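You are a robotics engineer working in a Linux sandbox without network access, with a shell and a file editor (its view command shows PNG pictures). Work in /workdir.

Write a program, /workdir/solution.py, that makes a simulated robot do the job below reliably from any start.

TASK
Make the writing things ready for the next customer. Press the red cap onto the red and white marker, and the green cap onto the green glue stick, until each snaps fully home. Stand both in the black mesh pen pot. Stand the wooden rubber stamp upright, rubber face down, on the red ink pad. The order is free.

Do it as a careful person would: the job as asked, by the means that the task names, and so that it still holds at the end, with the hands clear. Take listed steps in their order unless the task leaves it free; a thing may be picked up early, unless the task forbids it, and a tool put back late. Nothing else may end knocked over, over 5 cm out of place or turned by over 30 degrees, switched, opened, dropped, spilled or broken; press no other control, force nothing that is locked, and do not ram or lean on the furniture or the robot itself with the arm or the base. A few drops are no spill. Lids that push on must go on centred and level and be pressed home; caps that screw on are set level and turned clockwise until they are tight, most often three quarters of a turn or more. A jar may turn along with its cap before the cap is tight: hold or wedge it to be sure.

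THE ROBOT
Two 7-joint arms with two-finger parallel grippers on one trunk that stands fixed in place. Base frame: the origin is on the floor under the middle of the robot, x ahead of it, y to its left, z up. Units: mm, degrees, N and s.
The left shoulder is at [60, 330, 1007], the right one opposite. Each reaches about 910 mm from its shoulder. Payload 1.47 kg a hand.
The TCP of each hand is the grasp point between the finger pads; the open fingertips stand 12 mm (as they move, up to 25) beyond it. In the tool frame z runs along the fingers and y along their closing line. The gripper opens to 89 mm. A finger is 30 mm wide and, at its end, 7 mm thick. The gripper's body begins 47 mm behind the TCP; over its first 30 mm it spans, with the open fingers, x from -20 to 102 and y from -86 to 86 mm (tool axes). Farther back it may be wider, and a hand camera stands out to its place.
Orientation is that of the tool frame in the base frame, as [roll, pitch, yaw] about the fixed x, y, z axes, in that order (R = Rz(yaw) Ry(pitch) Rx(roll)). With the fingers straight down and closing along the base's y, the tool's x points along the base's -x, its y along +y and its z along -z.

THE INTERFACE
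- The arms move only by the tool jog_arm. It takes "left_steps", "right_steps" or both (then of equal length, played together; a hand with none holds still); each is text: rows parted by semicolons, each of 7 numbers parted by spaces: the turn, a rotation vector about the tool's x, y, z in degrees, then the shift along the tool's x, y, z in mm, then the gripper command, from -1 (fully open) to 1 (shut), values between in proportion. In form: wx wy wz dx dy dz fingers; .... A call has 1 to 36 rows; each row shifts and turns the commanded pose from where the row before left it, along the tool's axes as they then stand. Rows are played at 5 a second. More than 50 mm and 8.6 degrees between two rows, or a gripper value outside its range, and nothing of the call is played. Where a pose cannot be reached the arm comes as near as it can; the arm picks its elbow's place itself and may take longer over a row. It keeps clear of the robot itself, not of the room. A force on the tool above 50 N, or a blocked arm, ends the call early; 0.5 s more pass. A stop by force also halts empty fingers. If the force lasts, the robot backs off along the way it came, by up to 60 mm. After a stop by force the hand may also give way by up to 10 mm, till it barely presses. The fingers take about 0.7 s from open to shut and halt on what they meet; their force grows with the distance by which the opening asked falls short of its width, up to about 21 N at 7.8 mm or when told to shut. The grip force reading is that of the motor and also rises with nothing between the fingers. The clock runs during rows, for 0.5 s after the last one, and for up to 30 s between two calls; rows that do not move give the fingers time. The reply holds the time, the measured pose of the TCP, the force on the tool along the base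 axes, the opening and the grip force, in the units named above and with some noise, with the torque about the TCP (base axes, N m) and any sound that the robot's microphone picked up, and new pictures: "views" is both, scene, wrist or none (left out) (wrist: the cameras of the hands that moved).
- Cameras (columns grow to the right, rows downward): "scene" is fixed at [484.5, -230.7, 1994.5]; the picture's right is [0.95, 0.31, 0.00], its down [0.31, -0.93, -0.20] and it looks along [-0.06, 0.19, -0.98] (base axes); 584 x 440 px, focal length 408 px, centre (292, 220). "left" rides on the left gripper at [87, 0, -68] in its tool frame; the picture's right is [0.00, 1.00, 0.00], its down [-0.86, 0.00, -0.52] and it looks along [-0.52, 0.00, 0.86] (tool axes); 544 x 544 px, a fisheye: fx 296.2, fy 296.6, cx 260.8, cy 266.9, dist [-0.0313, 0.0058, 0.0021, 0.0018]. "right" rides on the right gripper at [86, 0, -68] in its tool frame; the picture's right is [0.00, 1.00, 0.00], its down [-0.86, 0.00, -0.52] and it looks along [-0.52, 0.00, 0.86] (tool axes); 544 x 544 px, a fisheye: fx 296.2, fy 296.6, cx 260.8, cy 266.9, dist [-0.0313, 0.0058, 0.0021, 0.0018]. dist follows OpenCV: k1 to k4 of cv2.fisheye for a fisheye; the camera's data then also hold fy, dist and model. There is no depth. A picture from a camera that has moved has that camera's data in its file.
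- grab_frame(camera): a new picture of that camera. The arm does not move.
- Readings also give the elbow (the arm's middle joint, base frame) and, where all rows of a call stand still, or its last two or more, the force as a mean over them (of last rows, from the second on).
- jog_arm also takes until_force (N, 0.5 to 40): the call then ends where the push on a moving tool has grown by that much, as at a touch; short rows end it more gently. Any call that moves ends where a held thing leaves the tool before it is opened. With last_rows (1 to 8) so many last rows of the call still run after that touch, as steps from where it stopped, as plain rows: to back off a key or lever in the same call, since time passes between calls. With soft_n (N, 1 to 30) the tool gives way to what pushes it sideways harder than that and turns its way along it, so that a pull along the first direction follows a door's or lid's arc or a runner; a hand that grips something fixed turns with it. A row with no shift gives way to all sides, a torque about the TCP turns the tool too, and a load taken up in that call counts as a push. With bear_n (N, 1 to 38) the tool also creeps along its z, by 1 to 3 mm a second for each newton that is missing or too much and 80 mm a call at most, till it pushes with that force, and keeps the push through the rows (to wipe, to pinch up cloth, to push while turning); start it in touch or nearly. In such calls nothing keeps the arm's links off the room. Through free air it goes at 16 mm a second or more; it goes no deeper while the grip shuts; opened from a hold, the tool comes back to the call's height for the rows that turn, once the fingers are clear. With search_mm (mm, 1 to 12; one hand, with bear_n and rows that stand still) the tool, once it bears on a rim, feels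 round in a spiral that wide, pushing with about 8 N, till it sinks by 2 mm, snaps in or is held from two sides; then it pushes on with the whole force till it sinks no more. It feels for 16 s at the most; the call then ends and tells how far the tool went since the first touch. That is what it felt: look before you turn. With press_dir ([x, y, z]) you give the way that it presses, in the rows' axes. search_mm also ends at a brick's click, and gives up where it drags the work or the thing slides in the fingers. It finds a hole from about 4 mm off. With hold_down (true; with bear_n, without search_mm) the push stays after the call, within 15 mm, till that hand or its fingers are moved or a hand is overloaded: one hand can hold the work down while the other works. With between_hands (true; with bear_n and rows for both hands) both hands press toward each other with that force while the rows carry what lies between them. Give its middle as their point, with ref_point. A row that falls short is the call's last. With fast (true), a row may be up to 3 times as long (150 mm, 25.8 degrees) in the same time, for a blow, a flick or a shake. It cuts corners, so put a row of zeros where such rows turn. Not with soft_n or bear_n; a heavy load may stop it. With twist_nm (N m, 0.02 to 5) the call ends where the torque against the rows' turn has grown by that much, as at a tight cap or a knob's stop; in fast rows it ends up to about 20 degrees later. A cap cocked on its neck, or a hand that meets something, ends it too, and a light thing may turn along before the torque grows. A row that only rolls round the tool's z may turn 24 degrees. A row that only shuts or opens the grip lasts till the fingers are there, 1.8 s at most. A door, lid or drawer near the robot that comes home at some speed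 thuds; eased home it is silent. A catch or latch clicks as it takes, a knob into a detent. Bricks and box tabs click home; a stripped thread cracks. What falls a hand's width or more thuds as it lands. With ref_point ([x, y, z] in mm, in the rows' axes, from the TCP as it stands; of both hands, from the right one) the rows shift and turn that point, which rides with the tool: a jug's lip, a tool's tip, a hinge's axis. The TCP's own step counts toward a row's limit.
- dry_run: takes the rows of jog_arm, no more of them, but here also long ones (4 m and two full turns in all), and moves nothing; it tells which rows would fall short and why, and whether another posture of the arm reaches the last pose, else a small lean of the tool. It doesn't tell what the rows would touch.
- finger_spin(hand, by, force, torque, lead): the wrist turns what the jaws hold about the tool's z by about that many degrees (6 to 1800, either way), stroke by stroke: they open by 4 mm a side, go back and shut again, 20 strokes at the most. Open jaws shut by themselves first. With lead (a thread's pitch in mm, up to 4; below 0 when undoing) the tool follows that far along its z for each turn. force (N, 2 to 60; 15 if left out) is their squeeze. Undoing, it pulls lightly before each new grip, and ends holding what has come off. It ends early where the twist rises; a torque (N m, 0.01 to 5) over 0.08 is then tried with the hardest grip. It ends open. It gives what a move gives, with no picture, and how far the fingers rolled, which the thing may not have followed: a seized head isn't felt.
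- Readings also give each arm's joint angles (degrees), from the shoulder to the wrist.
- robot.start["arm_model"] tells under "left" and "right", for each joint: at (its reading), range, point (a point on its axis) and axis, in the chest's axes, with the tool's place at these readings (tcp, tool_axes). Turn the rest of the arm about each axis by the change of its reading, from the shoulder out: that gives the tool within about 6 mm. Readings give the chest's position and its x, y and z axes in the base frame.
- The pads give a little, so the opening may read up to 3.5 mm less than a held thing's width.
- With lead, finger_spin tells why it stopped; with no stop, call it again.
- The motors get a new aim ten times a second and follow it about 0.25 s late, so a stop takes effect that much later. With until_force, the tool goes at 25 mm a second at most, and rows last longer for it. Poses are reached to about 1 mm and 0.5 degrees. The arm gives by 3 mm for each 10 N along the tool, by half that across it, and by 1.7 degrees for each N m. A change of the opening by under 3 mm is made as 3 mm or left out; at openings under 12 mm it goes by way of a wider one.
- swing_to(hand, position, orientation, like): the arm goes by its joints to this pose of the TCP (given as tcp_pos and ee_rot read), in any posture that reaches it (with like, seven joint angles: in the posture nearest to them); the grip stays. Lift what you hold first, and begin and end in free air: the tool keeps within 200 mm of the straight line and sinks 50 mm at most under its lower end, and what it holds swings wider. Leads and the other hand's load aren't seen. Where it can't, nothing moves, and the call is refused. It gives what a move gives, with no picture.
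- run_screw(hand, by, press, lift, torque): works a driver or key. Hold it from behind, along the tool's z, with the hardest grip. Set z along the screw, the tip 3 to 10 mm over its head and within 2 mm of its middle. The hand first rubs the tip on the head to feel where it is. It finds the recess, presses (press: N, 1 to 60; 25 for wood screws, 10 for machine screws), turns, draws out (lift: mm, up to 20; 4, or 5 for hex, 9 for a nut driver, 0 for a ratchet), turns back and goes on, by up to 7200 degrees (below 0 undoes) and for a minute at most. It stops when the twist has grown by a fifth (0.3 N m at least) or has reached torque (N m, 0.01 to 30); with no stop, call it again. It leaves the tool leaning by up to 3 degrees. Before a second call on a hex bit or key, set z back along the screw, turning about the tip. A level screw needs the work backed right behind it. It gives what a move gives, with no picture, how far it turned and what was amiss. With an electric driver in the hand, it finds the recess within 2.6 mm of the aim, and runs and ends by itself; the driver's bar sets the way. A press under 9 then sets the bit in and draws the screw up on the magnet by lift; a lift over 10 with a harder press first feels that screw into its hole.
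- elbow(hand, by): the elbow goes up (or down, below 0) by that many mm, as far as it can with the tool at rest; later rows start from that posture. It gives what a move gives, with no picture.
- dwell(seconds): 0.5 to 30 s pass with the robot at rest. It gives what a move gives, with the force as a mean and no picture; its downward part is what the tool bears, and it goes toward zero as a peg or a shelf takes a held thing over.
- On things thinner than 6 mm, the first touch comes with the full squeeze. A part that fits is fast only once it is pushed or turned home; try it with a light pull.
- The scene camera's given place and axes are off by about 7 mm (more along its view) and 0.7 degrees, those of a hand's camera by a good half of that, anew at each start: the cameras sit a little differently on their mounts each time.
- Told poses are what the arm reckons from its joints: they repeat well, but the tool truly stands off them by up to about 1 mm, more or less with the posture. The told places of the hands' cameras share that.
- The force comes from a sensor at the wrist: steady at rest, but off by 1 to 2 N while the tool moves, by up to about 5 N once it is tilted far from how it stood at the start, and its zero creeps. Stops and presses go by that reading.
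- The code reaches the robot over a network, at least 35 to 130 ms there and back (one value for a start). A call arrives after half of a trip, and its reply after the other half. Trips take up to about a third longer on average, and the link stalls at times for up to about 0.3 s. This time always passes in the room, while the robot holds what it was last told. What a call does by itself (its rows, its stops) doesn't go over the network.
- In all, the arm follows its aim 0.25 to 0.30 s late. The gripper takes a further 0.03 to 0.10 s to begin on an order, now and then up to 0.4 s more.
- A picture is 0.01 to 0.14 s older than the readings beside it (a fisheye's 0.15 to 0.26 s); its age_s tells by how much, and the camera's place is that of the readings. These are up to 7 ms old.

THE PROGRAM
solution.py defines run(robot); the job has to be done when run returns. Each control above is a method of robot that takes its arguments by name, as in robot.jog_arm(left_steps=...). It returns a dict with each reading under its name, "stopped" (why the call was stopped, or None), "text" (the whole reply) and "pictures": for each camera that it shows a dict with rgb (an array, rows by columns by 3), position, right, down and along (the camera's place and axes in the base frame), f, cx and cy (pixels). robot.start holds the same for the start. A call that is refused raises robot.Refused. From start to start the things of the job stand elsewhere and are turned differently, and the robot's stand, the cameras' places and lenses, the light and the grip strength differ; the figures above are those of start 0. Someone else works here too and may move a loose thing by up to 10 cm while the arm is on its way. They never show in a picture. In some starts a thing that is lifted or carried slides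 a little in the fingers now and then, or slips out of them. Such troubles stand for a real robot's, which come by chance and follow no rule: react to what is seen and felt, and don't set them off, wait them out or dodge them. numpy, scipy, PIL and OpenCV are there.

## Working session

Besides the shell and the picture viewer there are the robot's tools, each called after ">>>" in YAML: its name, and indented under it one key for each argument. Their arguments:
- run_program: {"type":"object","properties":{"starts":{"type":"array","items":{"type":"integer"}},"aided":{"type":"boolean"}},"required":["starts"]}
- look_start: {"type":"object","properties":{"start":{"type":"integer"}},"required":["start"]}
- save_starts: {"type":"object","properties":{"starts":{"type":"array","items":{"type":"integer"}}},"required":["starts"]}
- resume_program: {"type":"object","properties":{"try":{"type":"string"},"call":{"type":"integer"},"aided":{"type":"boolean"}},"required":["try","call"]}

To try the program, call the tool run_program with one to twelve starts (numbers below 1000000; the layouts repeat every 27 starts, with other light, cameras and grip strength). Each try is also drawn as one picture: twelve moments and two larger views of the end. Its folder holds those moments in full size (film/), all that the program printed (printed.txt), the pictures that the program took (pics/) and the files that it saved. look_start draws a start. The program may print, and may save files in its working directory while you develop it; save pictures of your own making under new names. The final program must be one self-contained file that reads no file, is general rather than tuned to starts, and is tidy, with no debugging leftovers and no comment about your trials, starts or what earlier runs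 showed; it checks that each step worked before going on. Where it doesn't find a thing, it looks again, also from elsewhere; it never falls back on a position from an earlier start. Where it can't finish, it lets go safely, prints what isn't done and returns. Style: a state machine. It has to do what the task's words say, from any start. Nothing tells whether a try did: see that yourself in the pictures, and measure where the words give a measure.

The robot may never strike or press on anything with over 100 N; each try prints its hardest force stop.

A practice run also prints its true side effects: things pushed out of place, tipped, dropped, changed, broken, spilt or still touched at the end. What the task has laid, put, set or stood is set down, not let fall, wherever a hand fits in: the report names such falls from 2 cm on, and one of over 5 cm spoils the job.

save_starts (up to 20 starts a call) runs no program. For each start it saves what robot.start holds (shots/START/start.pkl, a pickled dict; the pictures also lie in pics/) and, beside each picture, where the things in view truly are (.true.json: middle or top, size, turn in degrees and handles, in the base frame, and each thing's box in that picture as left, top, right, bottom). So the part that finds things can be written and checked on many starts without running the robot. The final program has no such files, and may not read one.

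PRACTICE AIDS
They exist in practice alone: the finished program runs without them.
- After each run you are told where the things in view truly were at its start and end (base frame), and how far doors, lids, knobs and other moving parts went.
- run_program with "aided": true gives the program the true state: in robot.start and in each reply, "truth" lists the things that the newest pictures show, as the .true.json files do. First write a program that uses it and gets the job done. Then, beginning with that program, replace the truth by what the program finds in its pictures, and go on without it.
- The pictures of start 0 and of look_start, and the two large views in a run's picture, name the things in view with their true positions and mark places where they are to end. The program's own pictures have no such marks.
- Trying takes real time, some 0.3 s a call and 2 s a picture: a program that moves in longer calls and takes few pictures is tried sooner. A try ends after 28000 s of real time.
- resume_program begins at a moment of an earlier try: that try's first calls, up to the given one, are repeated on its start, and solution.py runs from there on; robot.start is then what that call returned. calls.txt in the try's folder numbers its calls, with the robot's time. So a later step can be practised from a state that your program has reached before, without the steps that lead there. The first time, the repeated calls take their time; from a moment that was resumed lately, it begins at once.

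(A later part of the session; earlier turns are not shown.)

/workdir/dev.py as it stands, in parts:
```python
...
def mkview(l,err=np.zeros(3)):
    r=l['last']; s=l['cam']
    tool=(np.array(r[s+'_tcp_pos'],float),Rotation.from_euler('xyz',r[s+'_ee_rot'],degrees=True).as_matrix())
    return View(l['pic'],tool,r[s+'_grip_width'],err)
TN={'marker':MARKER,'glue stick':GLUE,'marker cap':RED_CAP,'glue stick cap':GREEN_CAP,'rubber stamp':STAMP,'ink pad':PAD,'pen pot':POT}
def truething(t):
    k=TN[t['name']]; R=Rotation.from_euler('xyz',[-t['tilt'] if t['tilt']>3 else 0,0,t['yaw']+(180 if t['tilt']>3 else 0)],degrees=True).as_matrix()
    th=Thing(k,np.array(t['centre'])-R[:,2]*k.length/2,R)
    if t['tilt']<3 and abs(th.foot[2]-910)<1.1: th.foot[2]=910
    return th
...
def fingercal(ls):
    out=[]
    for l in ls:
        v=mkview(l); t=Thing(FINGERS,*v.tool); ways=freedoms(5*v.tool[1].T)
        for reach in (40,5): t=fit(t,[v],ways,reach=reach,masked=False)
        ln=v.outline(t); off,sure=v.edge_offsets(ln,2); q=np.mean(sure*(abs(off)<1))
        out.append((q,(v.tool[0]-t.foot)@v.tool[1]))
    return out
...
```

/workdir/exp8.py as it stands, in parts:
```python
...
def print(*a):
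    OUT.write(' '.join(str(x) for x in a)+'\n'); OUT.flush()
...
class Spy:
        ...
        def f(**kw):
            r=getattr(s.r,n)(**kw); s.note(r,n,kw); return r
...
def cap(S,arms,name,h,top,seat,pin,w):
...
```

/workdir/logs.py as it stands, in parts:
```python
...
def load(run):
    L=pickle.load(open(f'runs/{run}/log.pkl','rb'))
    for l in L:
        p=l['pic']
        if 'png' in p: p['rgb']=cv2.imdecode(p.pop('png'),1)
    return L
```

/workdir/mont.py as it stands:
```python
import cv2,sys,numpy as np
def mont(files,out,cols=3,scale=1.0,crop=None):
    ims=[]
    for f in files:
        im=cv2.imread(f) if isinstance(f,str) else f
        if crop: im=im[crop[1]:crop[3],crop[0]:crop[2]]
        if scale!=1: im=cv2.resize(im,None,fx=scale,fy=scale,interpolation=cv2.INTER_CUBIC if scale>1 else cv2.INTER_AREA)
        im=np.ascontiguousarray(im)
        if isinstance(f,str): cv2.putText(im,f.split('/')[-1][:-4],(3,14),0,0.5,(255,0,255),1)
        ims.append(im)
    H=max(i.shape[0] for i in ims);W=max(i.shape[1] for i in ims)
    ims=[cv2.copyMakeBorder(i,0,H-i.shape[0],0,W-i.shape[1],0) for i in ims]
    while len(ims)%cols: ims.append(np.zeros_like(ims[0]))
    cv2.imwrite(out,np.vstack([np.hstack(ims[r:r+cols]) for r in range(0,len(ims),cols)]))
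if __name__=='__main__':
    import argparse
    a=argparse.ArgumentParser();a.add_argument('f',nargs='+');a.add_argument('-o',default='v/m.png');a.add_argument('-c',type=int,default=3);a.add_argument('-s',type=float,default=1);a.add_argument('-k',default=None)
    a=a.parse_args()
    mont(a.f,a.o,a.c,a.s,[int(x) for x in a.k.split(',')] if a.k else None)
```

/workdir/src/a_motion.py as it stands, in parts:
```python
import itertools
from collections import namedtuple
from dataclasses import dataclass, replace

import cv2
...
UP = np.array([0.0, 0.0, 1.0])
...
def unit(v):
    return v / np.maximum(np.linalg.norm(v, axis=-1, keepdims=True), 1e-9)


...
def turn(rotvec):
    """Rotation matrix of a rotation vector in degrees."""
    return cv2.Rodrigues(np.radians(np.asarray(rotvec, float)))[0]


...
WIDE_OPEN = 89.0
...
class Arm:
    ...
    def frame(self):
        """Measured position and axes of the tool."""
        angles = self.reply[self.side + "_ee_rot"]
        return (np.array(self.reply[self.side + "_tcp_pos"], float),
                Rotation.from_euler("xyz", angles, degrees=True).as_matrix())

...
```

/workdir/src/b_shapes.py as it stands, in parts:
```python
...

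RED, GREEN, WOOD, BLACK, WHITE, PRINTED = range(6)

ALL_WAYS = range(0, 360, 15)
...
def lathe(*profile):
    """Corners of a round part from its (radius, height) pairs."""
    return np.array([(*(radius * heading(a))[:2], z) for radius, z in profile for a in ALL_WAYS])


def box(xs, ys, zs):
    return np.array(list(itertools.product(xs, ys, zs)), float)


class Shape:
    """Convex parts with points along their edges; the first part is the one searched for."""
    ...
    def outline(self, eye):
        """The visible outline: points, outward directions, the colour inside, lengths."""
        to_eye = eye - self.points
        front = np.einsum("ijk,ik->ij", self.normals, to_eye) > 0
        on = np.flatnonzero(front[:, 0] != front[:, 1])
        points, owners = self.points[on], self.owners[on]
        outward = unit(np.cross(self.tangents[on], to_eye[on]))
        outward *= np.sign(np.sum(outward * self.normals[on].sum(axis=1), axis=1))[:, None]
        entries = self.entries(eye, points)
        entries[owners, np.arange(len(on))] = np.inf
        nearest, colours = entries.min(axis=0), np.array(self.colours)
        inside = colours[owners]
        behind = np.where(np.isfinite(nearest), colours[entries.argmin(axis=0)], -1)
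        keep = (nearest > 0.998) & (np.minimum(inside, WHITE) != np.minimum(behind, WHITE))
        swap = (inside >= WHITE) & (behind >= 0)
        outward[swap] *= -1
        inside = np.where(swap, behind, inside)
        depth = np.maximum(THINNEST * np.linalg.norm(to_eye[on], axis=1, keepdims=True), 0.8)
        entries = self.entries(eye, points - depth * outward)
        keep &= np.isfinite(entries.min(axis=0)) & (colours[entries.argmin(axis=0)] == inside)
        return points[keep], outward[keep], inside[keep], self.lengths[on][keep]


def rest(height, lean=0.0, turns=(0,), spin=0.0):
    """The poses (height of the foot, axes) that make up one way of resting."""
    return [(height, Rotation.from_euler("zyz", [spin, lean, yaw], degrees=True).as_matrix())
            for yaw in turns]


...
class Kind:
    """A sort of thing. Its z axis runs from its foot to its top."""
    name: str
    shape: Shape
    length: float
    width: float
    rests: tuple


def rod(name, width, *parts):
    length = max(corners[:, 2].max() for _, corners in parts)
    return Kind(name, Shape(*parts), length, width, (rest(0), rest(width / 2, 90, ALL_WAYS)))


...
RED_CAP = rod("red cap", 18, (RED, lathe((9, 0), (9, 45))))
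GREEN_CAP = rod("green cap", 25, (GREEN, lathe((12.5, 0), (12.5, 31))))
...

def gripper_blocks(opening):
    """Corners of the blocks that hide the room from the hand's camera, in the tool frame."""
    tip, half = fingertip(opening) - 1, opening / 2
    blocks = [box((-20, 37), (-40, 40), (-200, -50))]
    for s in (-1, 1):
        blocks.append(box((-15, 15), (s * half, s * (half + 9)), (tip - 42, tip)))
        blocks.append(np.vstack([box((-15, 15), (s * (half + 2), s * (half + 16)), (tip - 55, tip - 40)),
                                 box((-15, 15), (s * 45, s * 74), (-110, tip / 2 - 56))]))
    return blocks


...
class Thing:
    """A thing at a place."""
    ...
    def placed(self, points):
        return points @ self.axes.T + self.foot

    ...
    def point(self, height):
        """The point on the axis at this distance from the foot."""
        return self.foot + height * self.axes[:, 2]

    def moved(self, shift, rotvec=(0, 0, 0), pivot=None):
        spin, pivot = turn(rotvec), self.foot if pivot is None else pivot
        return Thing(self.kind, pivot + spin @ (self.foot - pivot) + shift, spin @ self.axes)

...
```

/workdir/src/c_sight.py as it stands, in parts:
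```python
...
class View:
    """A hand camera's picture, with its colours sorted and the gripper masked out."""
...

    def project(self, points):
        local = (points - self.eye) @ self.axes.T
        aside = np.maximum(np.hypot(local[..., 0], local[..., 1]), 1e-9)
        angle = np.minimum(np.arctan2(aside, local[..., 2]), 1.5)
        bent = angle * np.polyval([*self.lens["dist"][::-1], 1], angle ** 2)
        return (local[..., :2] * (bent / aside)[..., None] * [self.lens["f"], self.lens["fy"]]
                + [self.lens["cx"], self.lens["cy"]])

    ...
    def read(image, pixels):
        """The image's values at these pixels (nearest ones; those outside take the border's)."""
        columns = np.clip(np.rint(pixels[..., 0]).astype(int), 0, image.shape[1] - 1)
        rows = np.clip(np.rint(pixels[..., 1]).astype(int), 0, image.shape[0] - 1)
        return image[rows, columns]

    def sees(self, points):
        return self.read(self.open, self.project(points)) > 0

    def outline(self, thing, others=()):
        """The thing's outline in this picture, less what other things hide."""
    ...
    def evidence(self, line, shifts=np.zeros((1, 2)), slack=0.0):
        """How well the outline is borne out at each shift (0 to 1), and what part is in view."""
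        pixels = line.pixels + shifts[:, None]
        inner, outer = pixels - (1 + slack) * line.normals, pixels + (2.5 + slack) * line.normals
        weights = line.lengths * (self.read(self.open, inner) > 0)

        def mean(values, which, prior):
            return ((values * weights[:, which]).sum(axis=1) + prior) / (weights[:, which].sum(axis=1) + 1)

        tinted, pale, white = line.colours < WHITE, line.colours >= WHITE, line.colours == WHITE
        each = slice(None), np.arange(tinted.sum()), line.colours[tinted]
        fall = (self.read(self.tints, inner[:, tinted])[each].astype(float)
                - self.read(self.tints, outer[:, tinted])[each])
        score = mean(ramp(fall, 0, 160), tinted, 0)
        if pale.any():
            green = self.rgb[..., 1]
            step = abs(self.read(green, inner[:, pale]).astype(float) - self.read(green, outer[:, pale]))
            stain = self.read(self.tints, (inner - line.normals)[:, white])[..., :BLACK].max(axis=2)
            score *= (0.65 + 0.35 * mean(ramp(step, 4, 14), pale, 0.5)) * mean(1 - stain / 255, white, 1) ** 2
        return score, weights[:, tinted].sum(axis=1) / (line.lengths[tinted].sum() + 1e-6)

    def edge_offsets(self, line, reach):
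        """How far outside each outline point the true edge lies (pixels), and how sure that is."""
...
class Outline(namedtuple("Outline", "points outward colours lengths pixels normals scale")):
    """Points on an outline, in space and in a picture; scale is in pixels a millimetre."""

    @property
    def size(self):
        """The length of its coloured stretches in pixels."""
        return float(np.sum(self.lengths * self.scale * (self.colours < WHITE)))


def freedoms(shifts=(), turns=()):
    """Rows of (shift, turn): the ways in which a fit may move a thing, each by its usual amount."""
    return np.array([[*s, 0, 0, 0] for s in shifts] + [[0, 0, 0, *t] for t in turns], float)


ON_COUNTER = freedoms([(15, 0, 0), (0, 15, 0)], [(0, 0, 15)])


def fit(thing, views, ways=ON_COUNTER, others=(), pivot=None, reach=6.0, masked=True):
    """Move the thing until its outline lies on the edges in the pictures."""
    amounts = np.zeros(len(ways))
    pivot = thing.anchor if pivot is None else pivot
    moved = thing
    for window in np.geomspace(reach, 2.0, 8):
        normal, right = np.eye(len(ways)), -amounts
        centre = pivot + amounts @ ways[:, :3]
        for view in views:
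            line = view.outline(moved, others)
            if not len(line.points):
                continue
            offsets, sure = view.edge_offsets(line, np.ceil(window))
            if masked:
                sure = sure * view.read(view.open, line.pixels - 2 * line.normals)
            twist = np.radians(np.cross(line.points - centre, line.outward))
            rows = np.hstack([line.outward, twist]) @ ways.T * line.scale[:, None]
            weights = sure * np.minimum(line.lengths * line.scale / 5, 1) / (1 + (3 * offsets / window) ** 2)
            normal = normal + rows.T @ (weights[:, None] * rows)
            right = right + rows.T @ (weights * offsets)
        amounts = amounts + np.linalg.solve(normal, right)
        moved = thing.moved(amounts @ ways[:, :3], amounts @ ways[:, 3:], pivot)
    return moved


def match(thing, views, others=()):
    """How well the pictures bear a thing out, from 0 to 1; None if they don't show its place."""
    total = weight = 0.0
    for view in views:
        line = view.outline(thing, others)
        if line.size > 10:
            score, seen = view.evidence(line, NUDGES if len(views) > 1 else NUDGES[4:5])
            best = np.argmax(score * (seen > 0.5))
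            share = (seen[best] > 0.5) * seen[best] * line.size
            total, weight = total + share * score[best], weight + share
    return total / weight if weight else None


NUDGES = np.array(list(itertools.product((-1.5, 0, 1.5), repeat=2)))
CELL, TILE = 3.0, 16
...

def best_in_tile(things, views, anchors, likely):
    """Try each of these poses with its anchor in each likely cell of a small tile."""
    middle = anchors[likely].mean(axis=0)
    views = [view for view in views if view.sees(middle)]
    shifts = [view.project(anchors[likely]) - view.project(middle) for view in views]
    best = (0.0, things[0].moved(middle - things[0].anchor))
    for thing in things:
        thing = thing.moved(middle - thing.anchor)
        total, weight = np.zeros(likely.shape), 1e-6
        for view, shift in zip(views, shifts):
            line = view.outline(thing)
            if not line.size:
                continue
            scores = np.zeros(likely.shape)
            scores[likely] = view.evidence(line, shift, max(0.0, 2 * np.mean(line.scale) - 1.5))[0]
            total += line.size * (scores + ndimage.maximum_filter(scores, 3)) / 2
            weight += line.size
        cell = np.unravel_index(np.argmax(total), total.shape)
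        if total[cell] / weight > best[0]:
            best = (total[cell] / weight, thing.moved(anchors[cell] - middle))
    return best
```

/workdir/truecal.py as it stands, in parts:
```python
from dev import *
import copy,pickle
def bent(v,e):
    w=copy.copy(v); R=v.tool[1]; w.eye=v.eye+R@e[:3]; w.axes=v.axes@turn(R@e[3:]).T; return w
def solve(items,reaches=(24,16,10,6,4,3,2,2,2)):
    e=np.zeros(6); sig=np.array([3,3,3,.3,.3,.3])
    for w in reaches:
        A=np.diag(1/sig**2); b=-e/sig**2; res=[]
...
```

View /workdir/v/m.png

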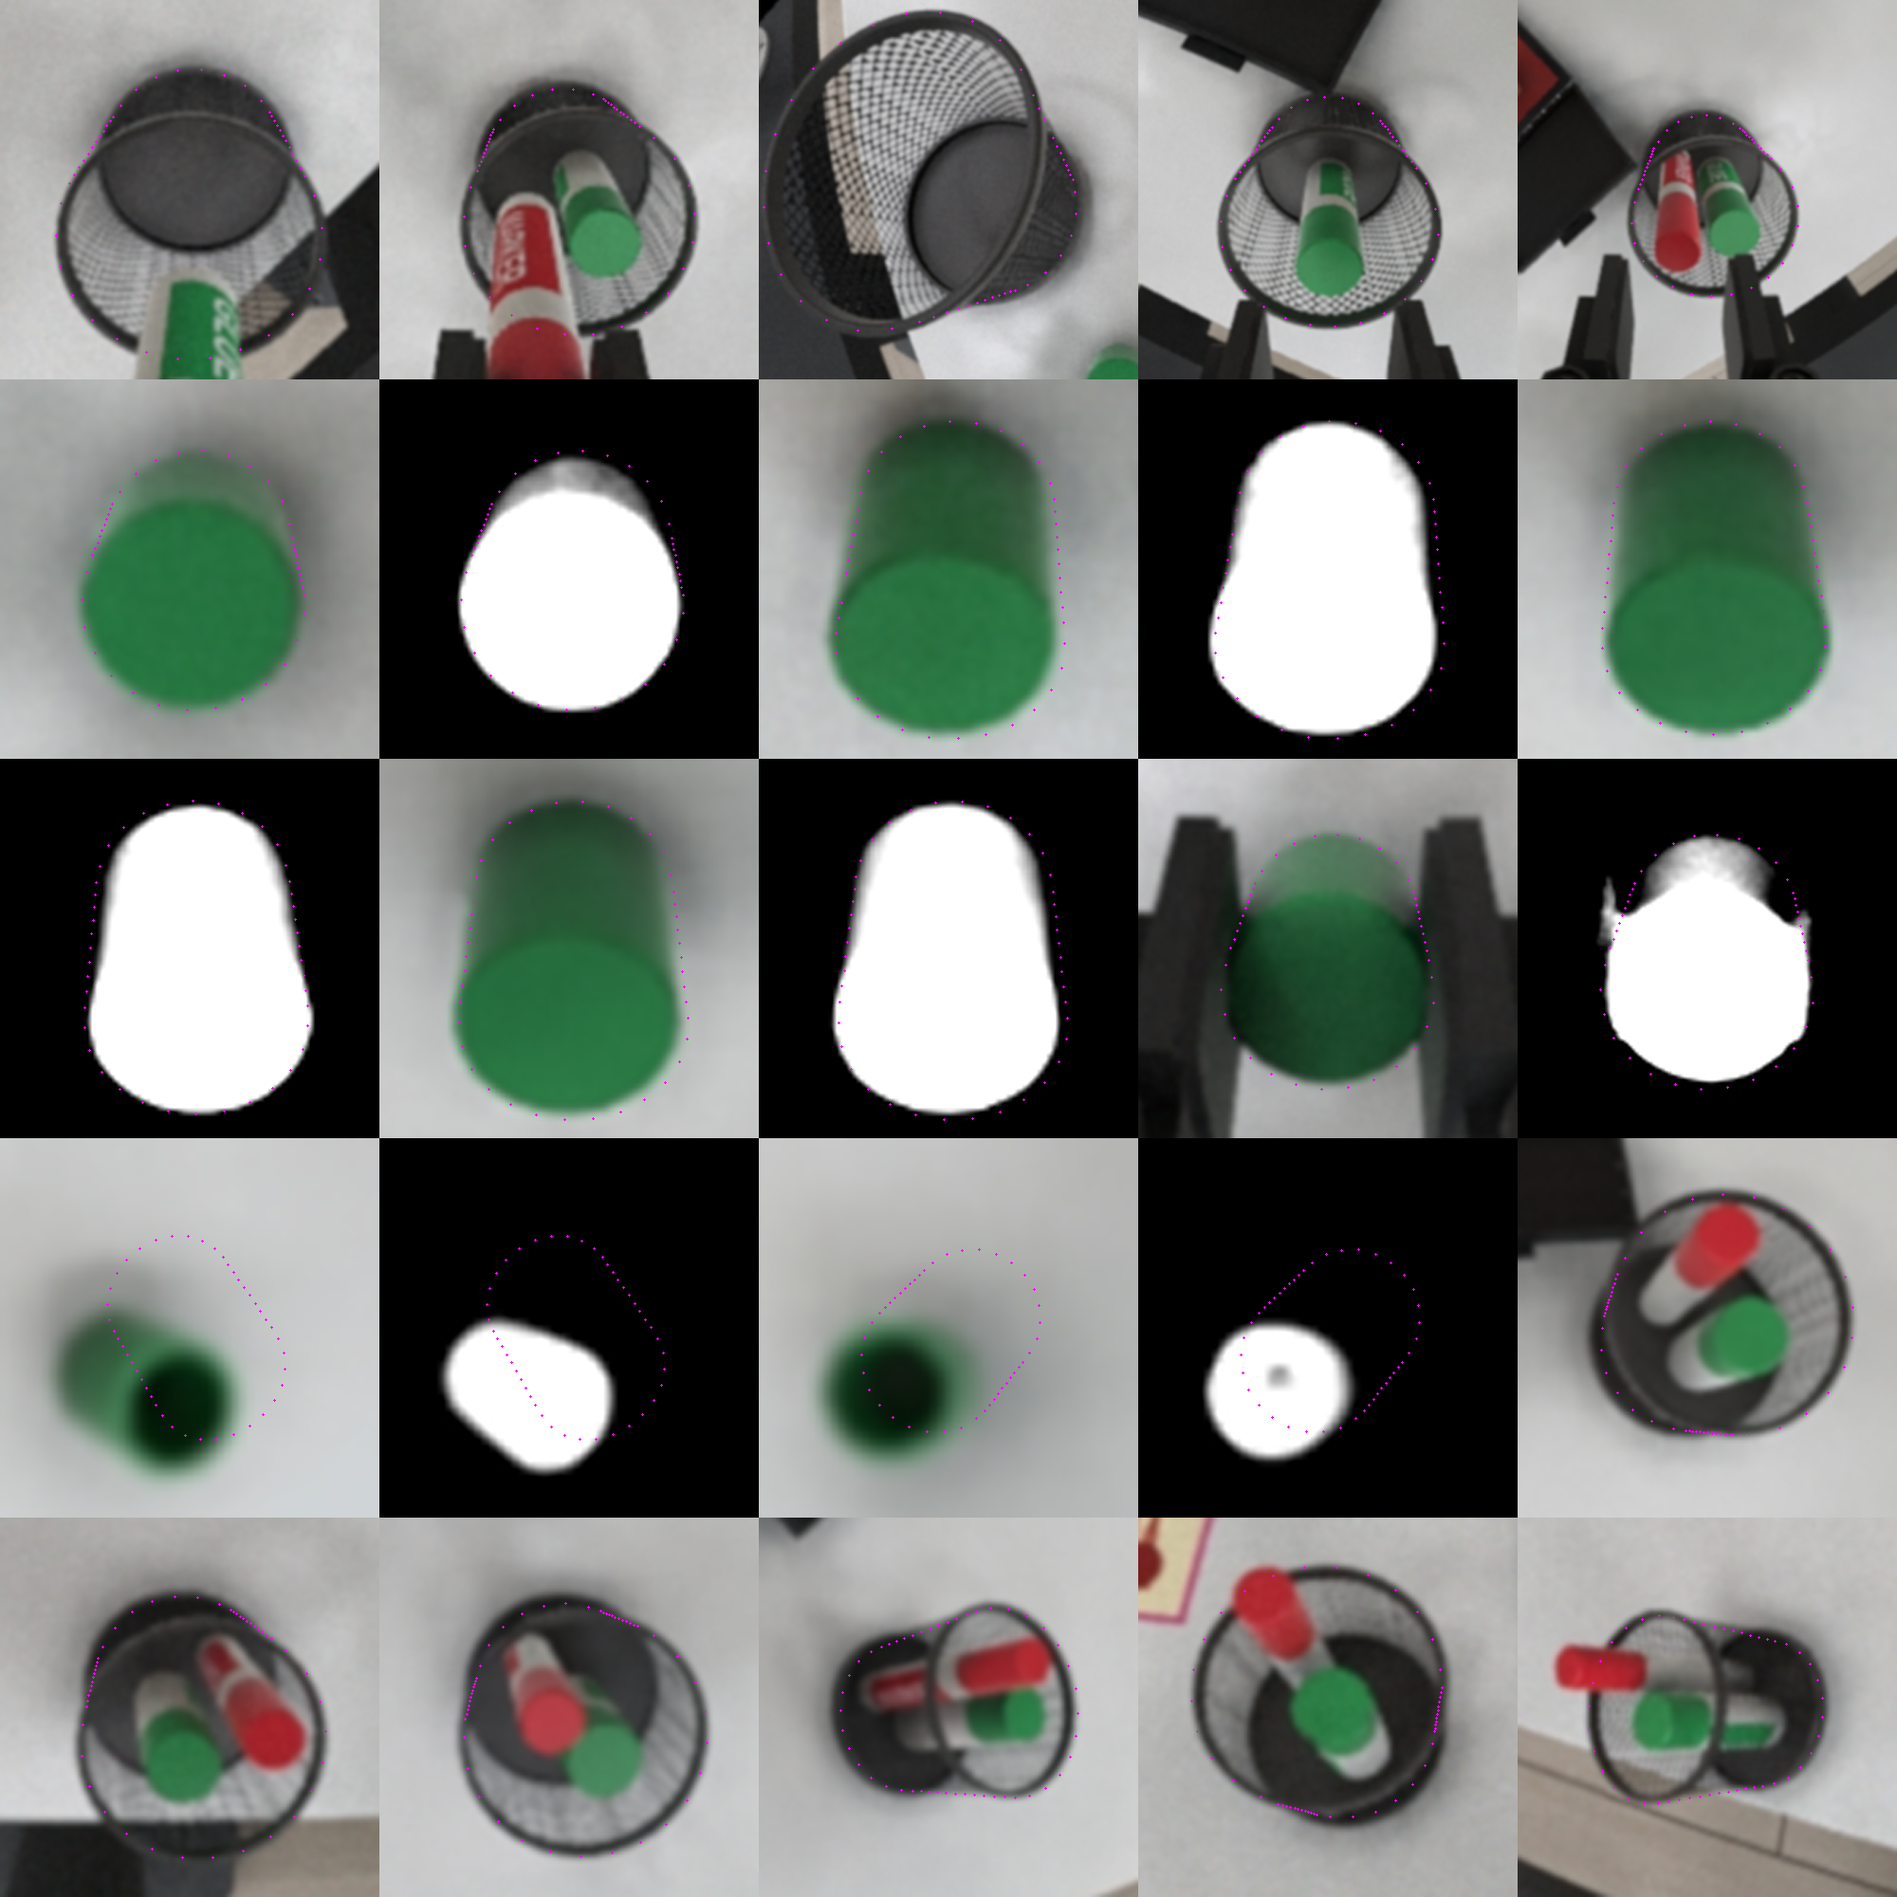

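```bash
cd /workdir && python - <<'E'
s=open('src/b_shapes.py').read()
s=s.replace("keepdims=True), 0.8)","keepdims=True), 1.8)")
s=s.replace('''    """A sort of thing. Its z axis runs from its foot to its top."""
    name: str
    shape: Shape
    length: float
    width: float
    rests: tuple
''','''    """A sort of thing. Its z axis runs from its foot to its top."""
    name: str
    shape: Shape
    length: float
    width: float
    rests: tuple = ()
    pinch: float = 0.0  # how far from its foot it is held when it stands
    waist: float = 0.0  # and when it lies

    def __repr__(self):
        return self.name
''')
a=s.index('def rod('); b=s.index('def gripper_blocks')
s=s[:a]+'''def rod(name, width, pinch, waist, *parts):
    length = max(corners[:, 2].max() for _, corners in parts)
    rests = rest(0), rest(width / 2, 90, ALL_WAYS)
    return Kind(name, Shape(*parts), length, width, rests, pinch, waist)


def labelled_body(radius, length):
    return [(colour, lathe((radius, low), (radius, high))) for colour, low, high in
            ((WHITE, 0, 8), (PRINTED, 8, length - 9), (WHITE, length - 9, length))]


@dataclass(frozen=True, eq=False)
class Pen:
    """A stick, its cap, and the two as one."""
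    stick: Kind
    cap: Kind
    capped: Kind
    shoulder: float  # the top of the body, where the cap's rim is at home
    step: float  # the top of the neck, where the rim may catch on its way


BARREL, TUBE = labelled_body(9, 90), labelled_body(12.5, 66)
MARKER = Pen(
    rod("marker", 18, 78, 62, (RED, lathe((5.2, 90), (5.2, 100))),
        (RED, lathe((2.9, 100), (2.3, 127))), *BARREL),
    rod("red cap", 18, 30, 28, (RED, lathe((9, 0), (9, 45)))),
    rod("capped marker", 18, 117, 68, (RED, lathe((9, 90), (9, 135))), *BARREL), 90, 100)
GLUE = Pen(
    rod("glue stick", 25, 54, 42, (GREEN, lathe((8.5, 66), (8.5, 76))),
        (WHITE, lathe((8, 76), (6.8, 89))), *TUBE),
    rod("green cap", 25, 22, 23, (GREEN, lathe((12.5, 0), (12.5, 31)))),
    rod("capped glue stick", 25, 89, 48, (GREEN, lathe((12.5, 66), (12.5, 97))), *TUBE), 66, 76)
PENS = GLUE, MARKER
CAPS = GLUE.cap, MARKER.cap

PAD_TOP = 14.0
PAD = Kind("ink pad", Shape(
    (RED, box((-49, 49), (-30, 30), (12.5, PAD_TOP))),
    (BLACK, box((-55, 55), (-36, 36), (0, 12.5))),
    (BLACK, box((-55, 55), (0, 72), (-7, 0)) @ turn([30, 0, 0]).T + [0, 39, 10]), spacing=8),
    PAD_TOP, 72, (rest(0, 0, ALL_WAYS),))
STAMP = Kind("stamp", Shape(
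    (WOOD, lathe((7, 42), (12, 53), (15.5, 60), (15.5, 65), (13, 71), (7, 75.5), (1, 76.5))),
    (WOOD, lathe((9, 21), (7, 42))),
    (WOOD, box((-30, 30), (-14, 14), (6, 21))), spacing=4), 78, 31,
    (rest(0, 0, ALL_WAYS[:12]), rest(PAD_TOP, 0, ALL_WAYS[:12]),
     rest(14, 88, ALL_WAYS, 90), rest(33, 108, ALL_WAYS)), 61, 62)

POT_FLOOR = 4.0
POT = Kind("pen pot", Shape((BLACK, lathe((40, 0), (40, 98))), spacing=5), 98, 80, (rest(0),))
IN_POT = rest(POT_FLOOR), rest(POT_FLOOR + 4, 14, ALL_WAYS[::2]), rest(POT_FLOOR + 5, 27, ALL_WAYS[::2])

FINGERS = Kind("open fingers", Shape(*[
    (BLACK, box((-half, half), (s * inner, s * outer), (-26, tip))) for s in (-1, 1)
    for half, inner, outer, tip in ((14.2, 44.4, 46.4, 10.2), (15, 46.4, 52, 10.6), (15, 52, 53.3, -6))],
    spacing=2), 0, WIDE_OPEN)


'''+s[b:]
s=s.replace("blocks = [box((-20, 37), (-40, 40), (-200, -50))]","blocks = [box((-20, 20), (-40, 40), (-200, -50))]")
s=s.replace('''    @property
    def anchor(self):''','''    def seen_from(self, at, axes):
        """The thing in the coordinates of a tool frame."""
        return Thing(self.kind, (self.foot - at) @ axes, axes.T @ self.axes)

    def carried_to(self, at, axes):
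        """A thing given in tool coordinates, with the tool at this frame."""
        return Thing(self.kind, at + axes @ self.foot, axes @ self.axes)

    def reversed(self):
        """The thing end for end."""
        return Thing(self.kind, self.point(self.kind.length), self.axes * [1, -1, -1])

    @property
    def surface(self):
        return self.placed(self.kind.shape.points)

    @property
    def middle(self):
        return self.point(self.kind.length / 2)

    @property
    def anchor(self):''')
s+='''
    @property
    def stands(self):
        return self.lean < 45

    @property
    def lies(self):
        return 45 <= self.lean <= 135
'''
s=s.replace("RED, GREEN, WOOD, BLACK, WHITE, PRINTED = range(6)","COUNTER = 910.0\nRED, GREEN, WOOD, BLACK, WHITE, PRINTED = range(6)")
open('src/b_shapes.py','w').write(s)

s=open('src/c_sight.py').read()
s=s.replace('''        inner, outer = pixels - (1 + slack) * line.normals, pixels + (2.5 + slack) * line.normals
''','''        depth = np.maximum(1.3 * line.scale[:, None], 1) + slack
        inner, outer = pixels - depth * line.normals, pixels + (depth + 1.5) * line.normals
''')
s=s.replace("max(0.0, 2 * np.mean(line.scale) - 1.5)","max(0.0, np.mean(line.scale) - 1)")
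s=s.replace("reach=6.0, masked=True):","reach=6.0):").replace('''            if masked:
                sure = sure * view.read(view.open, line.pixels - 2 * line.normals)
''','''            sure = sure * view.read(view.open, line.pixels - 2 * line.normals)
''')
s=s.replace('''    def project(self, points):''','''    def unmasked(self):
        """The same picture, for what lies on or between the fingers."""
        view = copy.copy(self)
        view.open = np.ones_like(self.open)
        return view

    def project(self, points):''')
s=s.replace("seen > 0.5","seen > 0.35").replace("seen[best] > 0.5","seen[best] > 0.35")
a=s.index('NUDGES = '); b=s.index('def best_in_tile')
s=s[:a]+'''def best_of(things, views, others=()):
    """The best match among these things, and that thing."""
    return max(((match(thing, views, others) or 0.0, thing) for thing in things),
               key=lambda pair: pair[0], default=(0.0, None))


def grid(area, spacing):
    """Points on the counter in an area (x0, x1, y0, y1)."""
    xs, ys = np.meshgrid(np.arange(*area[:2], spacing), np.arange(*area[2:], spacing), indexing="ij")
    return np.dstack([xs, ys, np.full(xs.shape, COUNTER)])


def around(point, radius):
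    return point[0] - radius, point[0] + radius, point[1] - radius, point[1] + radius


def search(kind, views, area, rests=None, others=()):
    """The best match of a thing anywhere in an area of the counter, and the thing there."""
    cells = grid(area, 3.0)
    spread = [cv2.dilate(view.tints[..., kind.shape.colours[0]], np.ones((7, 7))) for view in views]
    guesses = []
    for poses in rests or kind.rests:
        things = [Thing(kind, height * UP, axes) for height, axes in poses]
        anchors = cells + things[0].anchor[2] * UP
        pixels = [view.project(anchors) for view in views]
        seen = np.array([view.read(view.open, p) for view, p in zip(views, pixels)]) > 0
        tinted = np.array([View.read(tint, p) for tint, p in zip(spread, pixels)]) > 128
        votes = np.sum(seen & tinted, axis=0)
        likely = (votes >= 2) & (votes >= 0.4 * seen.sum(axis=0))
        found = []
        for i, j in np.unique(np.argwhere(likely) // TILE, axis=0):
            tile = np.s_[max(i * TILE - 1, 0):(i + 1) * TILE + 1, max(j * TILE - 1, 0):(j + 1) * TILE + 1]
            found.append(best_in_tile(things, views, anchors[tile], likely[tile]))
        guesses += [thing for _, thing in sorted(found, key=lambda f: -f[0])[:3]]
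    return best_of([fit(thing, views, others=others) for thing in guesses], views, others)


'''+s[b:]
s=s.replace('''ON_COUNTER = freedoms([(15, 0, 0), (0, 15, 0)], [(0, 0, 15)])
''','''ON_COUNTER = freedoms([(15, 0, 0), (0, 15, 0)], [(0, 0, 15)])
NUDGES = np.array(list(itertools.product((0, -1.5, 1.5), repeat=2)))
TILE = 16
''').replace("NUDGES[4:5]","NUDGES[:1]")
s+='''

def mouth_first(cap, views):
    """The cap with its foot at its open end, which looks dark."""
    darkness = []
    for end in (cap, cap.reversed()):
        values = [view.read(view.rgb, view.project(end.foot)).max() for view in views
                  if view.sees(end.foot) and unit(end.foot - view.eye) @ end.axes[:, 2] > 0.4]
        darkness.append(MOUTH_DARK - np.median(values) if values else 0.0)
    return cap.reversed() if darkness[1] > darkness[0] else cap


class Camera:
    """A hand's camera. It sits a little off its stated place; the open fingers show by how much."""

    def __init__(self, arm):
        self.arm = arm
        self.error, self.certainty = np.zeros(3), 0.35

    def shoot(self):
        arm = self.arm
        arm.reply = arm.robot.dwell(seconds=0.5)
        shot = arm.robot.grab_frame(camera=arm.side)["pictures"][arm.side], arm.frame, arm.opening
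        if arm.opening > WIDE_OPEN - 2:
            self._calibrate(View(*shot, np.zeros(3)).unmasked())
        return shot

    def view(self, shot=None):
        return View(*(shot or self.shoot()), self.error)

    def _calibrate(self, view):
        at, axes = view.tool
        fingers = Thing(FINGERS, at, axes)
        for reach in (40, 5):
            fingers = fit(fingers, [view], freedoms(5 * axes.T), reach=reach)
        offsets, sure = view.edge_offsets(view.outline(fingers), 2)
        certainty = np.mean(sure * (abs(offsets) < 1))
        if certainty > self.certainty:
            self.error, self.certainty = (at - fingers.foot) @ axes, certainty
'''
s=s.replace("TILE = 16\n","TILE = 16\nMOUTH_DARK = 62.0\n")
open('src/c_sight.py','w').write(s)
s=open('src/a_motion.py').read()
s=s.replace("import itertools\nfrom collections import namedtuple\nfrom dataclasses import dataclass, replace\n","import copy\nimport itertools\nfrom collections import Counter, namedtuple\nfrom dataclasses import dataclass, replace\nfrom enum import Enum, auto\n")
open('src/a_motion.py','w').write(s)
s=open('dev.py').read()
s=s.replace("TN={'marker':MARKER,'glue stick':GLUE,'marker cap':RED_CAP,'glue stick cap':GREEN_CAP,","TN={'marker':MARKER.stick,'glue stick':GLUE.stick,'marker cap':MARKER.cap,'glue stick cap':GLUE.cap,")
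s=s.replace("v=mkview(l); t=Thing(FINGERS","v=mkview(l).unmasked(); t=Thing(FINGERS").replace(",masked=False","")
open('dev.py','w').write(s)
E
cat > t.py <<'E'
from dev import *
import pickle,time
E=pickle.load(open('cal012.pkl','rb'))
R={}; Q=[]
def tt(T,n,capped):
    t=truething(T[n])
    if capped: 
        b=truething(T[n[:-4]]); return Thing(GLUE.capped if 'glue' in n else MARKER.capped,b.foot,b.axes)
    return t
for s in (0,2,3,4,5,7,8,9,10,11,14,15):
    L=logs.load(f'012_start{s}'); pressed=set()
    for side in('left','right'):
        c=fingercal([l for l in L if l['cam']==side and (l['tag']=='survey' or l['tag'].startswith('hover'))]); print(s,side,np.array([q for q,e in c]),np.array([np.linalg.norm(e-E[s][side]) for q,e in c]))
    for l in L:
        if l['cam']=='scene': continue
        tag=l['tag']; T=l['truth']; w=tag.split(' ',1)
        if w[0]=='trouble': break
        if w[0]=='pressed': pressed.add(w[1]+' cap')
        if w[0] not in('hover','held','over','upright','in','stood','stamp'): continue
        v=mkview(l,E[s][l['cam']]); ax=v.tool[1]; n=w[1]; jobs=[]
        if w[0] in('hover','stood'): jobs=[(w[0],tt(T,n,n in pressed),0,())]
        elif w[0]=='stamp': jobs=[('done',tt(T,'rubber stamp',0),0,())]
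        elif w[0]=='in': jobs=[('inpot',tt(T,n[4:]+' cap',1),0,())]
        elif w[0] in('held','upright'): jobs=[('held',tt(T,n,n in pressed),1,())]
        elif n=='pad': h=tt(T,'rubber stamp',0); jobs=[('held',h,1,()),('dest',tt(T,'ink pad',0),0,(h,))]
        elif n.startswith('pot'): h=tt(T,n[4:]+' cap',1); jobs=[('held',h,1,()),('dest',tt(T,'pen pot',0),0,(h,))]
        else: h=tt(T,n+' cap',0); jobs=[('held',h,1,()),('dest',tt(T,n,0),0,(h,))]
        for j,t,held,oth in jobs:
            u=v.unmasked() if held else v
            if held: f=fit(t,[u],freedoms([1.5*np.cross(UP,ax[:,1]),0.5*ax[:,1],6*UP],[4*ax[:,1]]),pivot=v.tool[0]+12*ax[:,2],reach=8)
            else: f=fit(t.moved([2,-2,0]),[v],others=oth,reach=12)
            m=match(f,[u],oth); d=(f.anchor-t.anchor)@ax
            R.setdefault((j,t.kind.name),[]).append((*d,np.degrees(np.arccos(min(1,f.axes[:,2]@t.axes[:,2]))),m if m is not None else -1))
for k,r in sorted(R.items()):
    r=np.array(r); print(k,len(r),'mean',r[:,:4].mean(0),'sd',r[:,:4].std(0),'max',abs(r[:,:4]).max(0),'match',np.sort(r[:,4])[[0,1,len(r)//2]])
E
python t.py 2>&1 | grep -v -i warn
```

```text
0 left [0.36 0.65 0.38 0.51 0.72 0.43] [0.29 0.   0.2  0.11 0.5  0.93]
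0 right [0.43 0.61 0.18 0.68 0.5  0.48] [ 0.42  0.01 12.58  0.87  1.05  0.99]
2 left [0.41 0.58 0.38 0.53 0.58 0.72 0.74 0.54] [0.45 0.   0.32 0.54 0.78 0.21 0.47 0.81]
2 right [0.36 0.67 0.23 0.54] [0.51 0.   0.21 0.84]
3 left [0.35 0.55 0.39 0.31 0.71 0.45] [0.61 0.   0.52 2.35 0.67 0.7 ]
3 right [0.39 0.68 0.35 0.4  0.44 0.44] [0.24 0.   0.46 0.66 0.61 0.7 ]
4 left [0.41 0.65 0.38 0.65 0.43 0.44] [0.53 0.   0.9  0.66 0.98 1.21]
4 right [0.32 0.6  0.32 0.6  0.4  0.42] [0.42 0.01 5.27 0.35 0.53 0.59]
5 left [0.28 0.57 0.37 0.24 0.69 0.42 0.45] [0.38 0.01 0.96 5.22 0.38 1.63 1.82]
5 right [0.35 0.56 0.4  0.68 0.45] [0.44 0.   0.95 0.62 0.66]
7 left [0.35 0.69 0.37 0.6  0.64 0.71 0.71 0.52] [0.27 0.   0.63 1.29 0.81 1.17 0.56 0.76]
7 right [0.27 0.59 0.34 0.7 ] [0.3  0.   0.5  0.27]
8 left [0.35 0.64 0.21 0.6  0.4  0.67 0.45 0.27] [ 0.27  0.01 14.11  0.35  0.87  0.34  1.01  9.63]
8 right [0.42 0.66 0.22 0.58] [ 0.72  0.   12.17  0.23]
9 left [0.37 0.59 0.38 0.63 0.73 0.44] [0.67 0.   1.05 0.51 0.57 0.71]
9 right [0.5  0.73 0.2  0.71 0.37 0.65] [1.13 0.   7.   1.16 0.75 0.85]
10 left [0.35 0.55 0.2  0.72 0.72 0.4  0.56] [ 0.92  0.01 12.8   0.33  0.32  0.93  0.58]
10 right [0.45 0.64 0.21 0.42 0.46] [ 0.4   0.   12.11  0.47  1.07]
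11 left [0.42 0.69 0.24] [0.55 0.   8.31]
11 right [0.32 0.67 0.36 0.69 0.49 0.6 ] [0.3  0.   1.2  0.76 0.63 0.61]
14 left [0.41 0.59 0.22 0.71 0.45 0.52] [0.49 0.01 9.85 0.29 0.84 0.83]
14 right [0.4  0.68 0.19 0.65 0.47 0.65] [ 0.38  0.01 14.68  0.65  0.21  0.37]
15 left [0.36 0.66 0.39 0.63 0.43 0.54] [0.59 0.   0.47 0.62 1.35 0.62]
15 right [0.42 0.6  0.39 0.34 0.49 0.45] [0.4  0.   0.22 0.52 0.82 0.85]
('dest', 'glue stick') 11 mean [-0.42  0.05 -0.03  0.  ] sd [0.61 0.74 0.05 0.  ] max [1.29 1.42 0.12 0.  ] match [0.64 0.75 0.87]
('dest', 'ink pad') 12 mean [-0.56  0.09 -0.25  0.  ] sd [0.59 0.91 0.43 0.  ] max [1.44 1.98 1.22 0.  ] match [0.52 0.61 0.69]
('dest', 'marker') 7 mean [-0.71 -0.3  -0.    0.  ] sd [0.63 0.52 0.   0.  ] max [1.34 1.06 0.   0.  ] match [0.8  0.86 0.88]
('dest', 'pen pot') 16 mean [ 0.47 -0.05  0.03  0.  ] sd [1.18 1.16 0.12 0.  ] max [2.47 2.38 0.29 0.  ] match [0.77 0.88 0.95]
('done', 'stamp') 12 mean [0.11 0.09 0.01 0.  ] sd [0.62 0.93 0.37 0.  ] max [1.52 1.96 0.78 0.  ] match [0.79 0.84 0.92]
('held', 'capped glue stick') 20 mean [-1.21  0.31  0.41  1.09] sd [0.55 0.7  2.41 0.99] max [2.67 1.47 9.67 3.86] match [0.07 0.07 0.79]
('held', 'capped marker') 12 mean [-1.04 -0.1   0.88  1.08] sd [0.85 0.42 1.22 0.93] max [2.26 0.92 2.76 3.4 ] match [0.03 0.53 0.75]
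('held', 'green cap') 23 mean [-1.33  0.04  1.37  1.34] sd [0.64 0.68 0.81 0.85] max [2.7  1.52 3.08 2.8 ] match [0.66 0.67 0.91]
('held', 'marker') 16 mean [-1.04 -0.28  0.3   1.09] sd [0.38 0.37 0.57 0.76] max [1.63 1.04 1.15 2.53] match [0.57 0.59 0.76]
('held', 'red cap') 14 mean [-0.76 -0.12  0.27  1.42] sd [0.83 0.33 1.33 0.66] max [2.   0.79 2.98 2.92] match [0.77 0.78 0.93]
('held', 'stamp') 24 mean [-0.45  0.06  0.64  1.2 ] sd [1.2  0.83 1.3  1.03] max [3.15 1.68 4.56 3.7 ] match [0.45 0.48 0.67]
('hover', 'capped glue stick') 10 mean [-0.3   0.06 -0.02  0.  ] sd [0.63 0.77 0.06 0.  ] max [1.53 1.46 0.2  0.  ] match [0.57 0.63 0.83]
('hover', 'capped marker') 6 mean [-0.57 -0.29  0.02  0.  ] sd [0.79 0.55 0.04 0.  ] max [2.07 1.02 0.1  0.  ] match [0.61 0.72 0.82]
('hover', 'green cap') 12 mean [-0.29 -0.02 -0.02  0.  ] sd [0.43 0.85 0.04 0.  ] max [1.04 1.44 0.11 0.  ] match [0.85 0.87 0.95]
('hover', 'marker') 9 mean [-0.54 -0.06 -0.54  0.22] sd [0.29 0.39 0.29 0.18] max [0.97 0.84 0.98 0.56] match [0.9  0.91 0.92]
('hover', 'red cap') 7 mean [-0.31 -0.07  0.    0.  ] sd [0.44 0.38 0.   0.  ] max [1.02 0.57 0.   0.  ] match [0.98 0.99 0.99]
('hover', 'stamp') 12 mean [-0.21  0.1  -0.01  0.  ] sd [0.68 0.82 0.43 0.  ] max [1.9  1.47 0.99 0.  ] match [0.64 0.81 0.92]
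('inpot', 'capped glue stick') 10 mean [-0.9   0.13 -0.04  0.  ] sd [0.39 0.91 0.09 0.  ] max [1.41 1.95 0.3  0.  ] match [0.5  0.5  0.89]
('inpot', 'capped marker') 6 mean [-0.41 -0.51 -0.02  0.  ] sd [0.63 0.29 0.06 0.  ] max [1.62 1.   0.16 0.  ] match [0.73 0.91 0.92]
('stood', 'marker') 7 mean [-6.53 -0.44  6.5   0.  ] sd [3.24 0.53 3.21 0.  ] max [13.28  1.54 13.19  0.  ] match [0.75 0.75 0.85]
```

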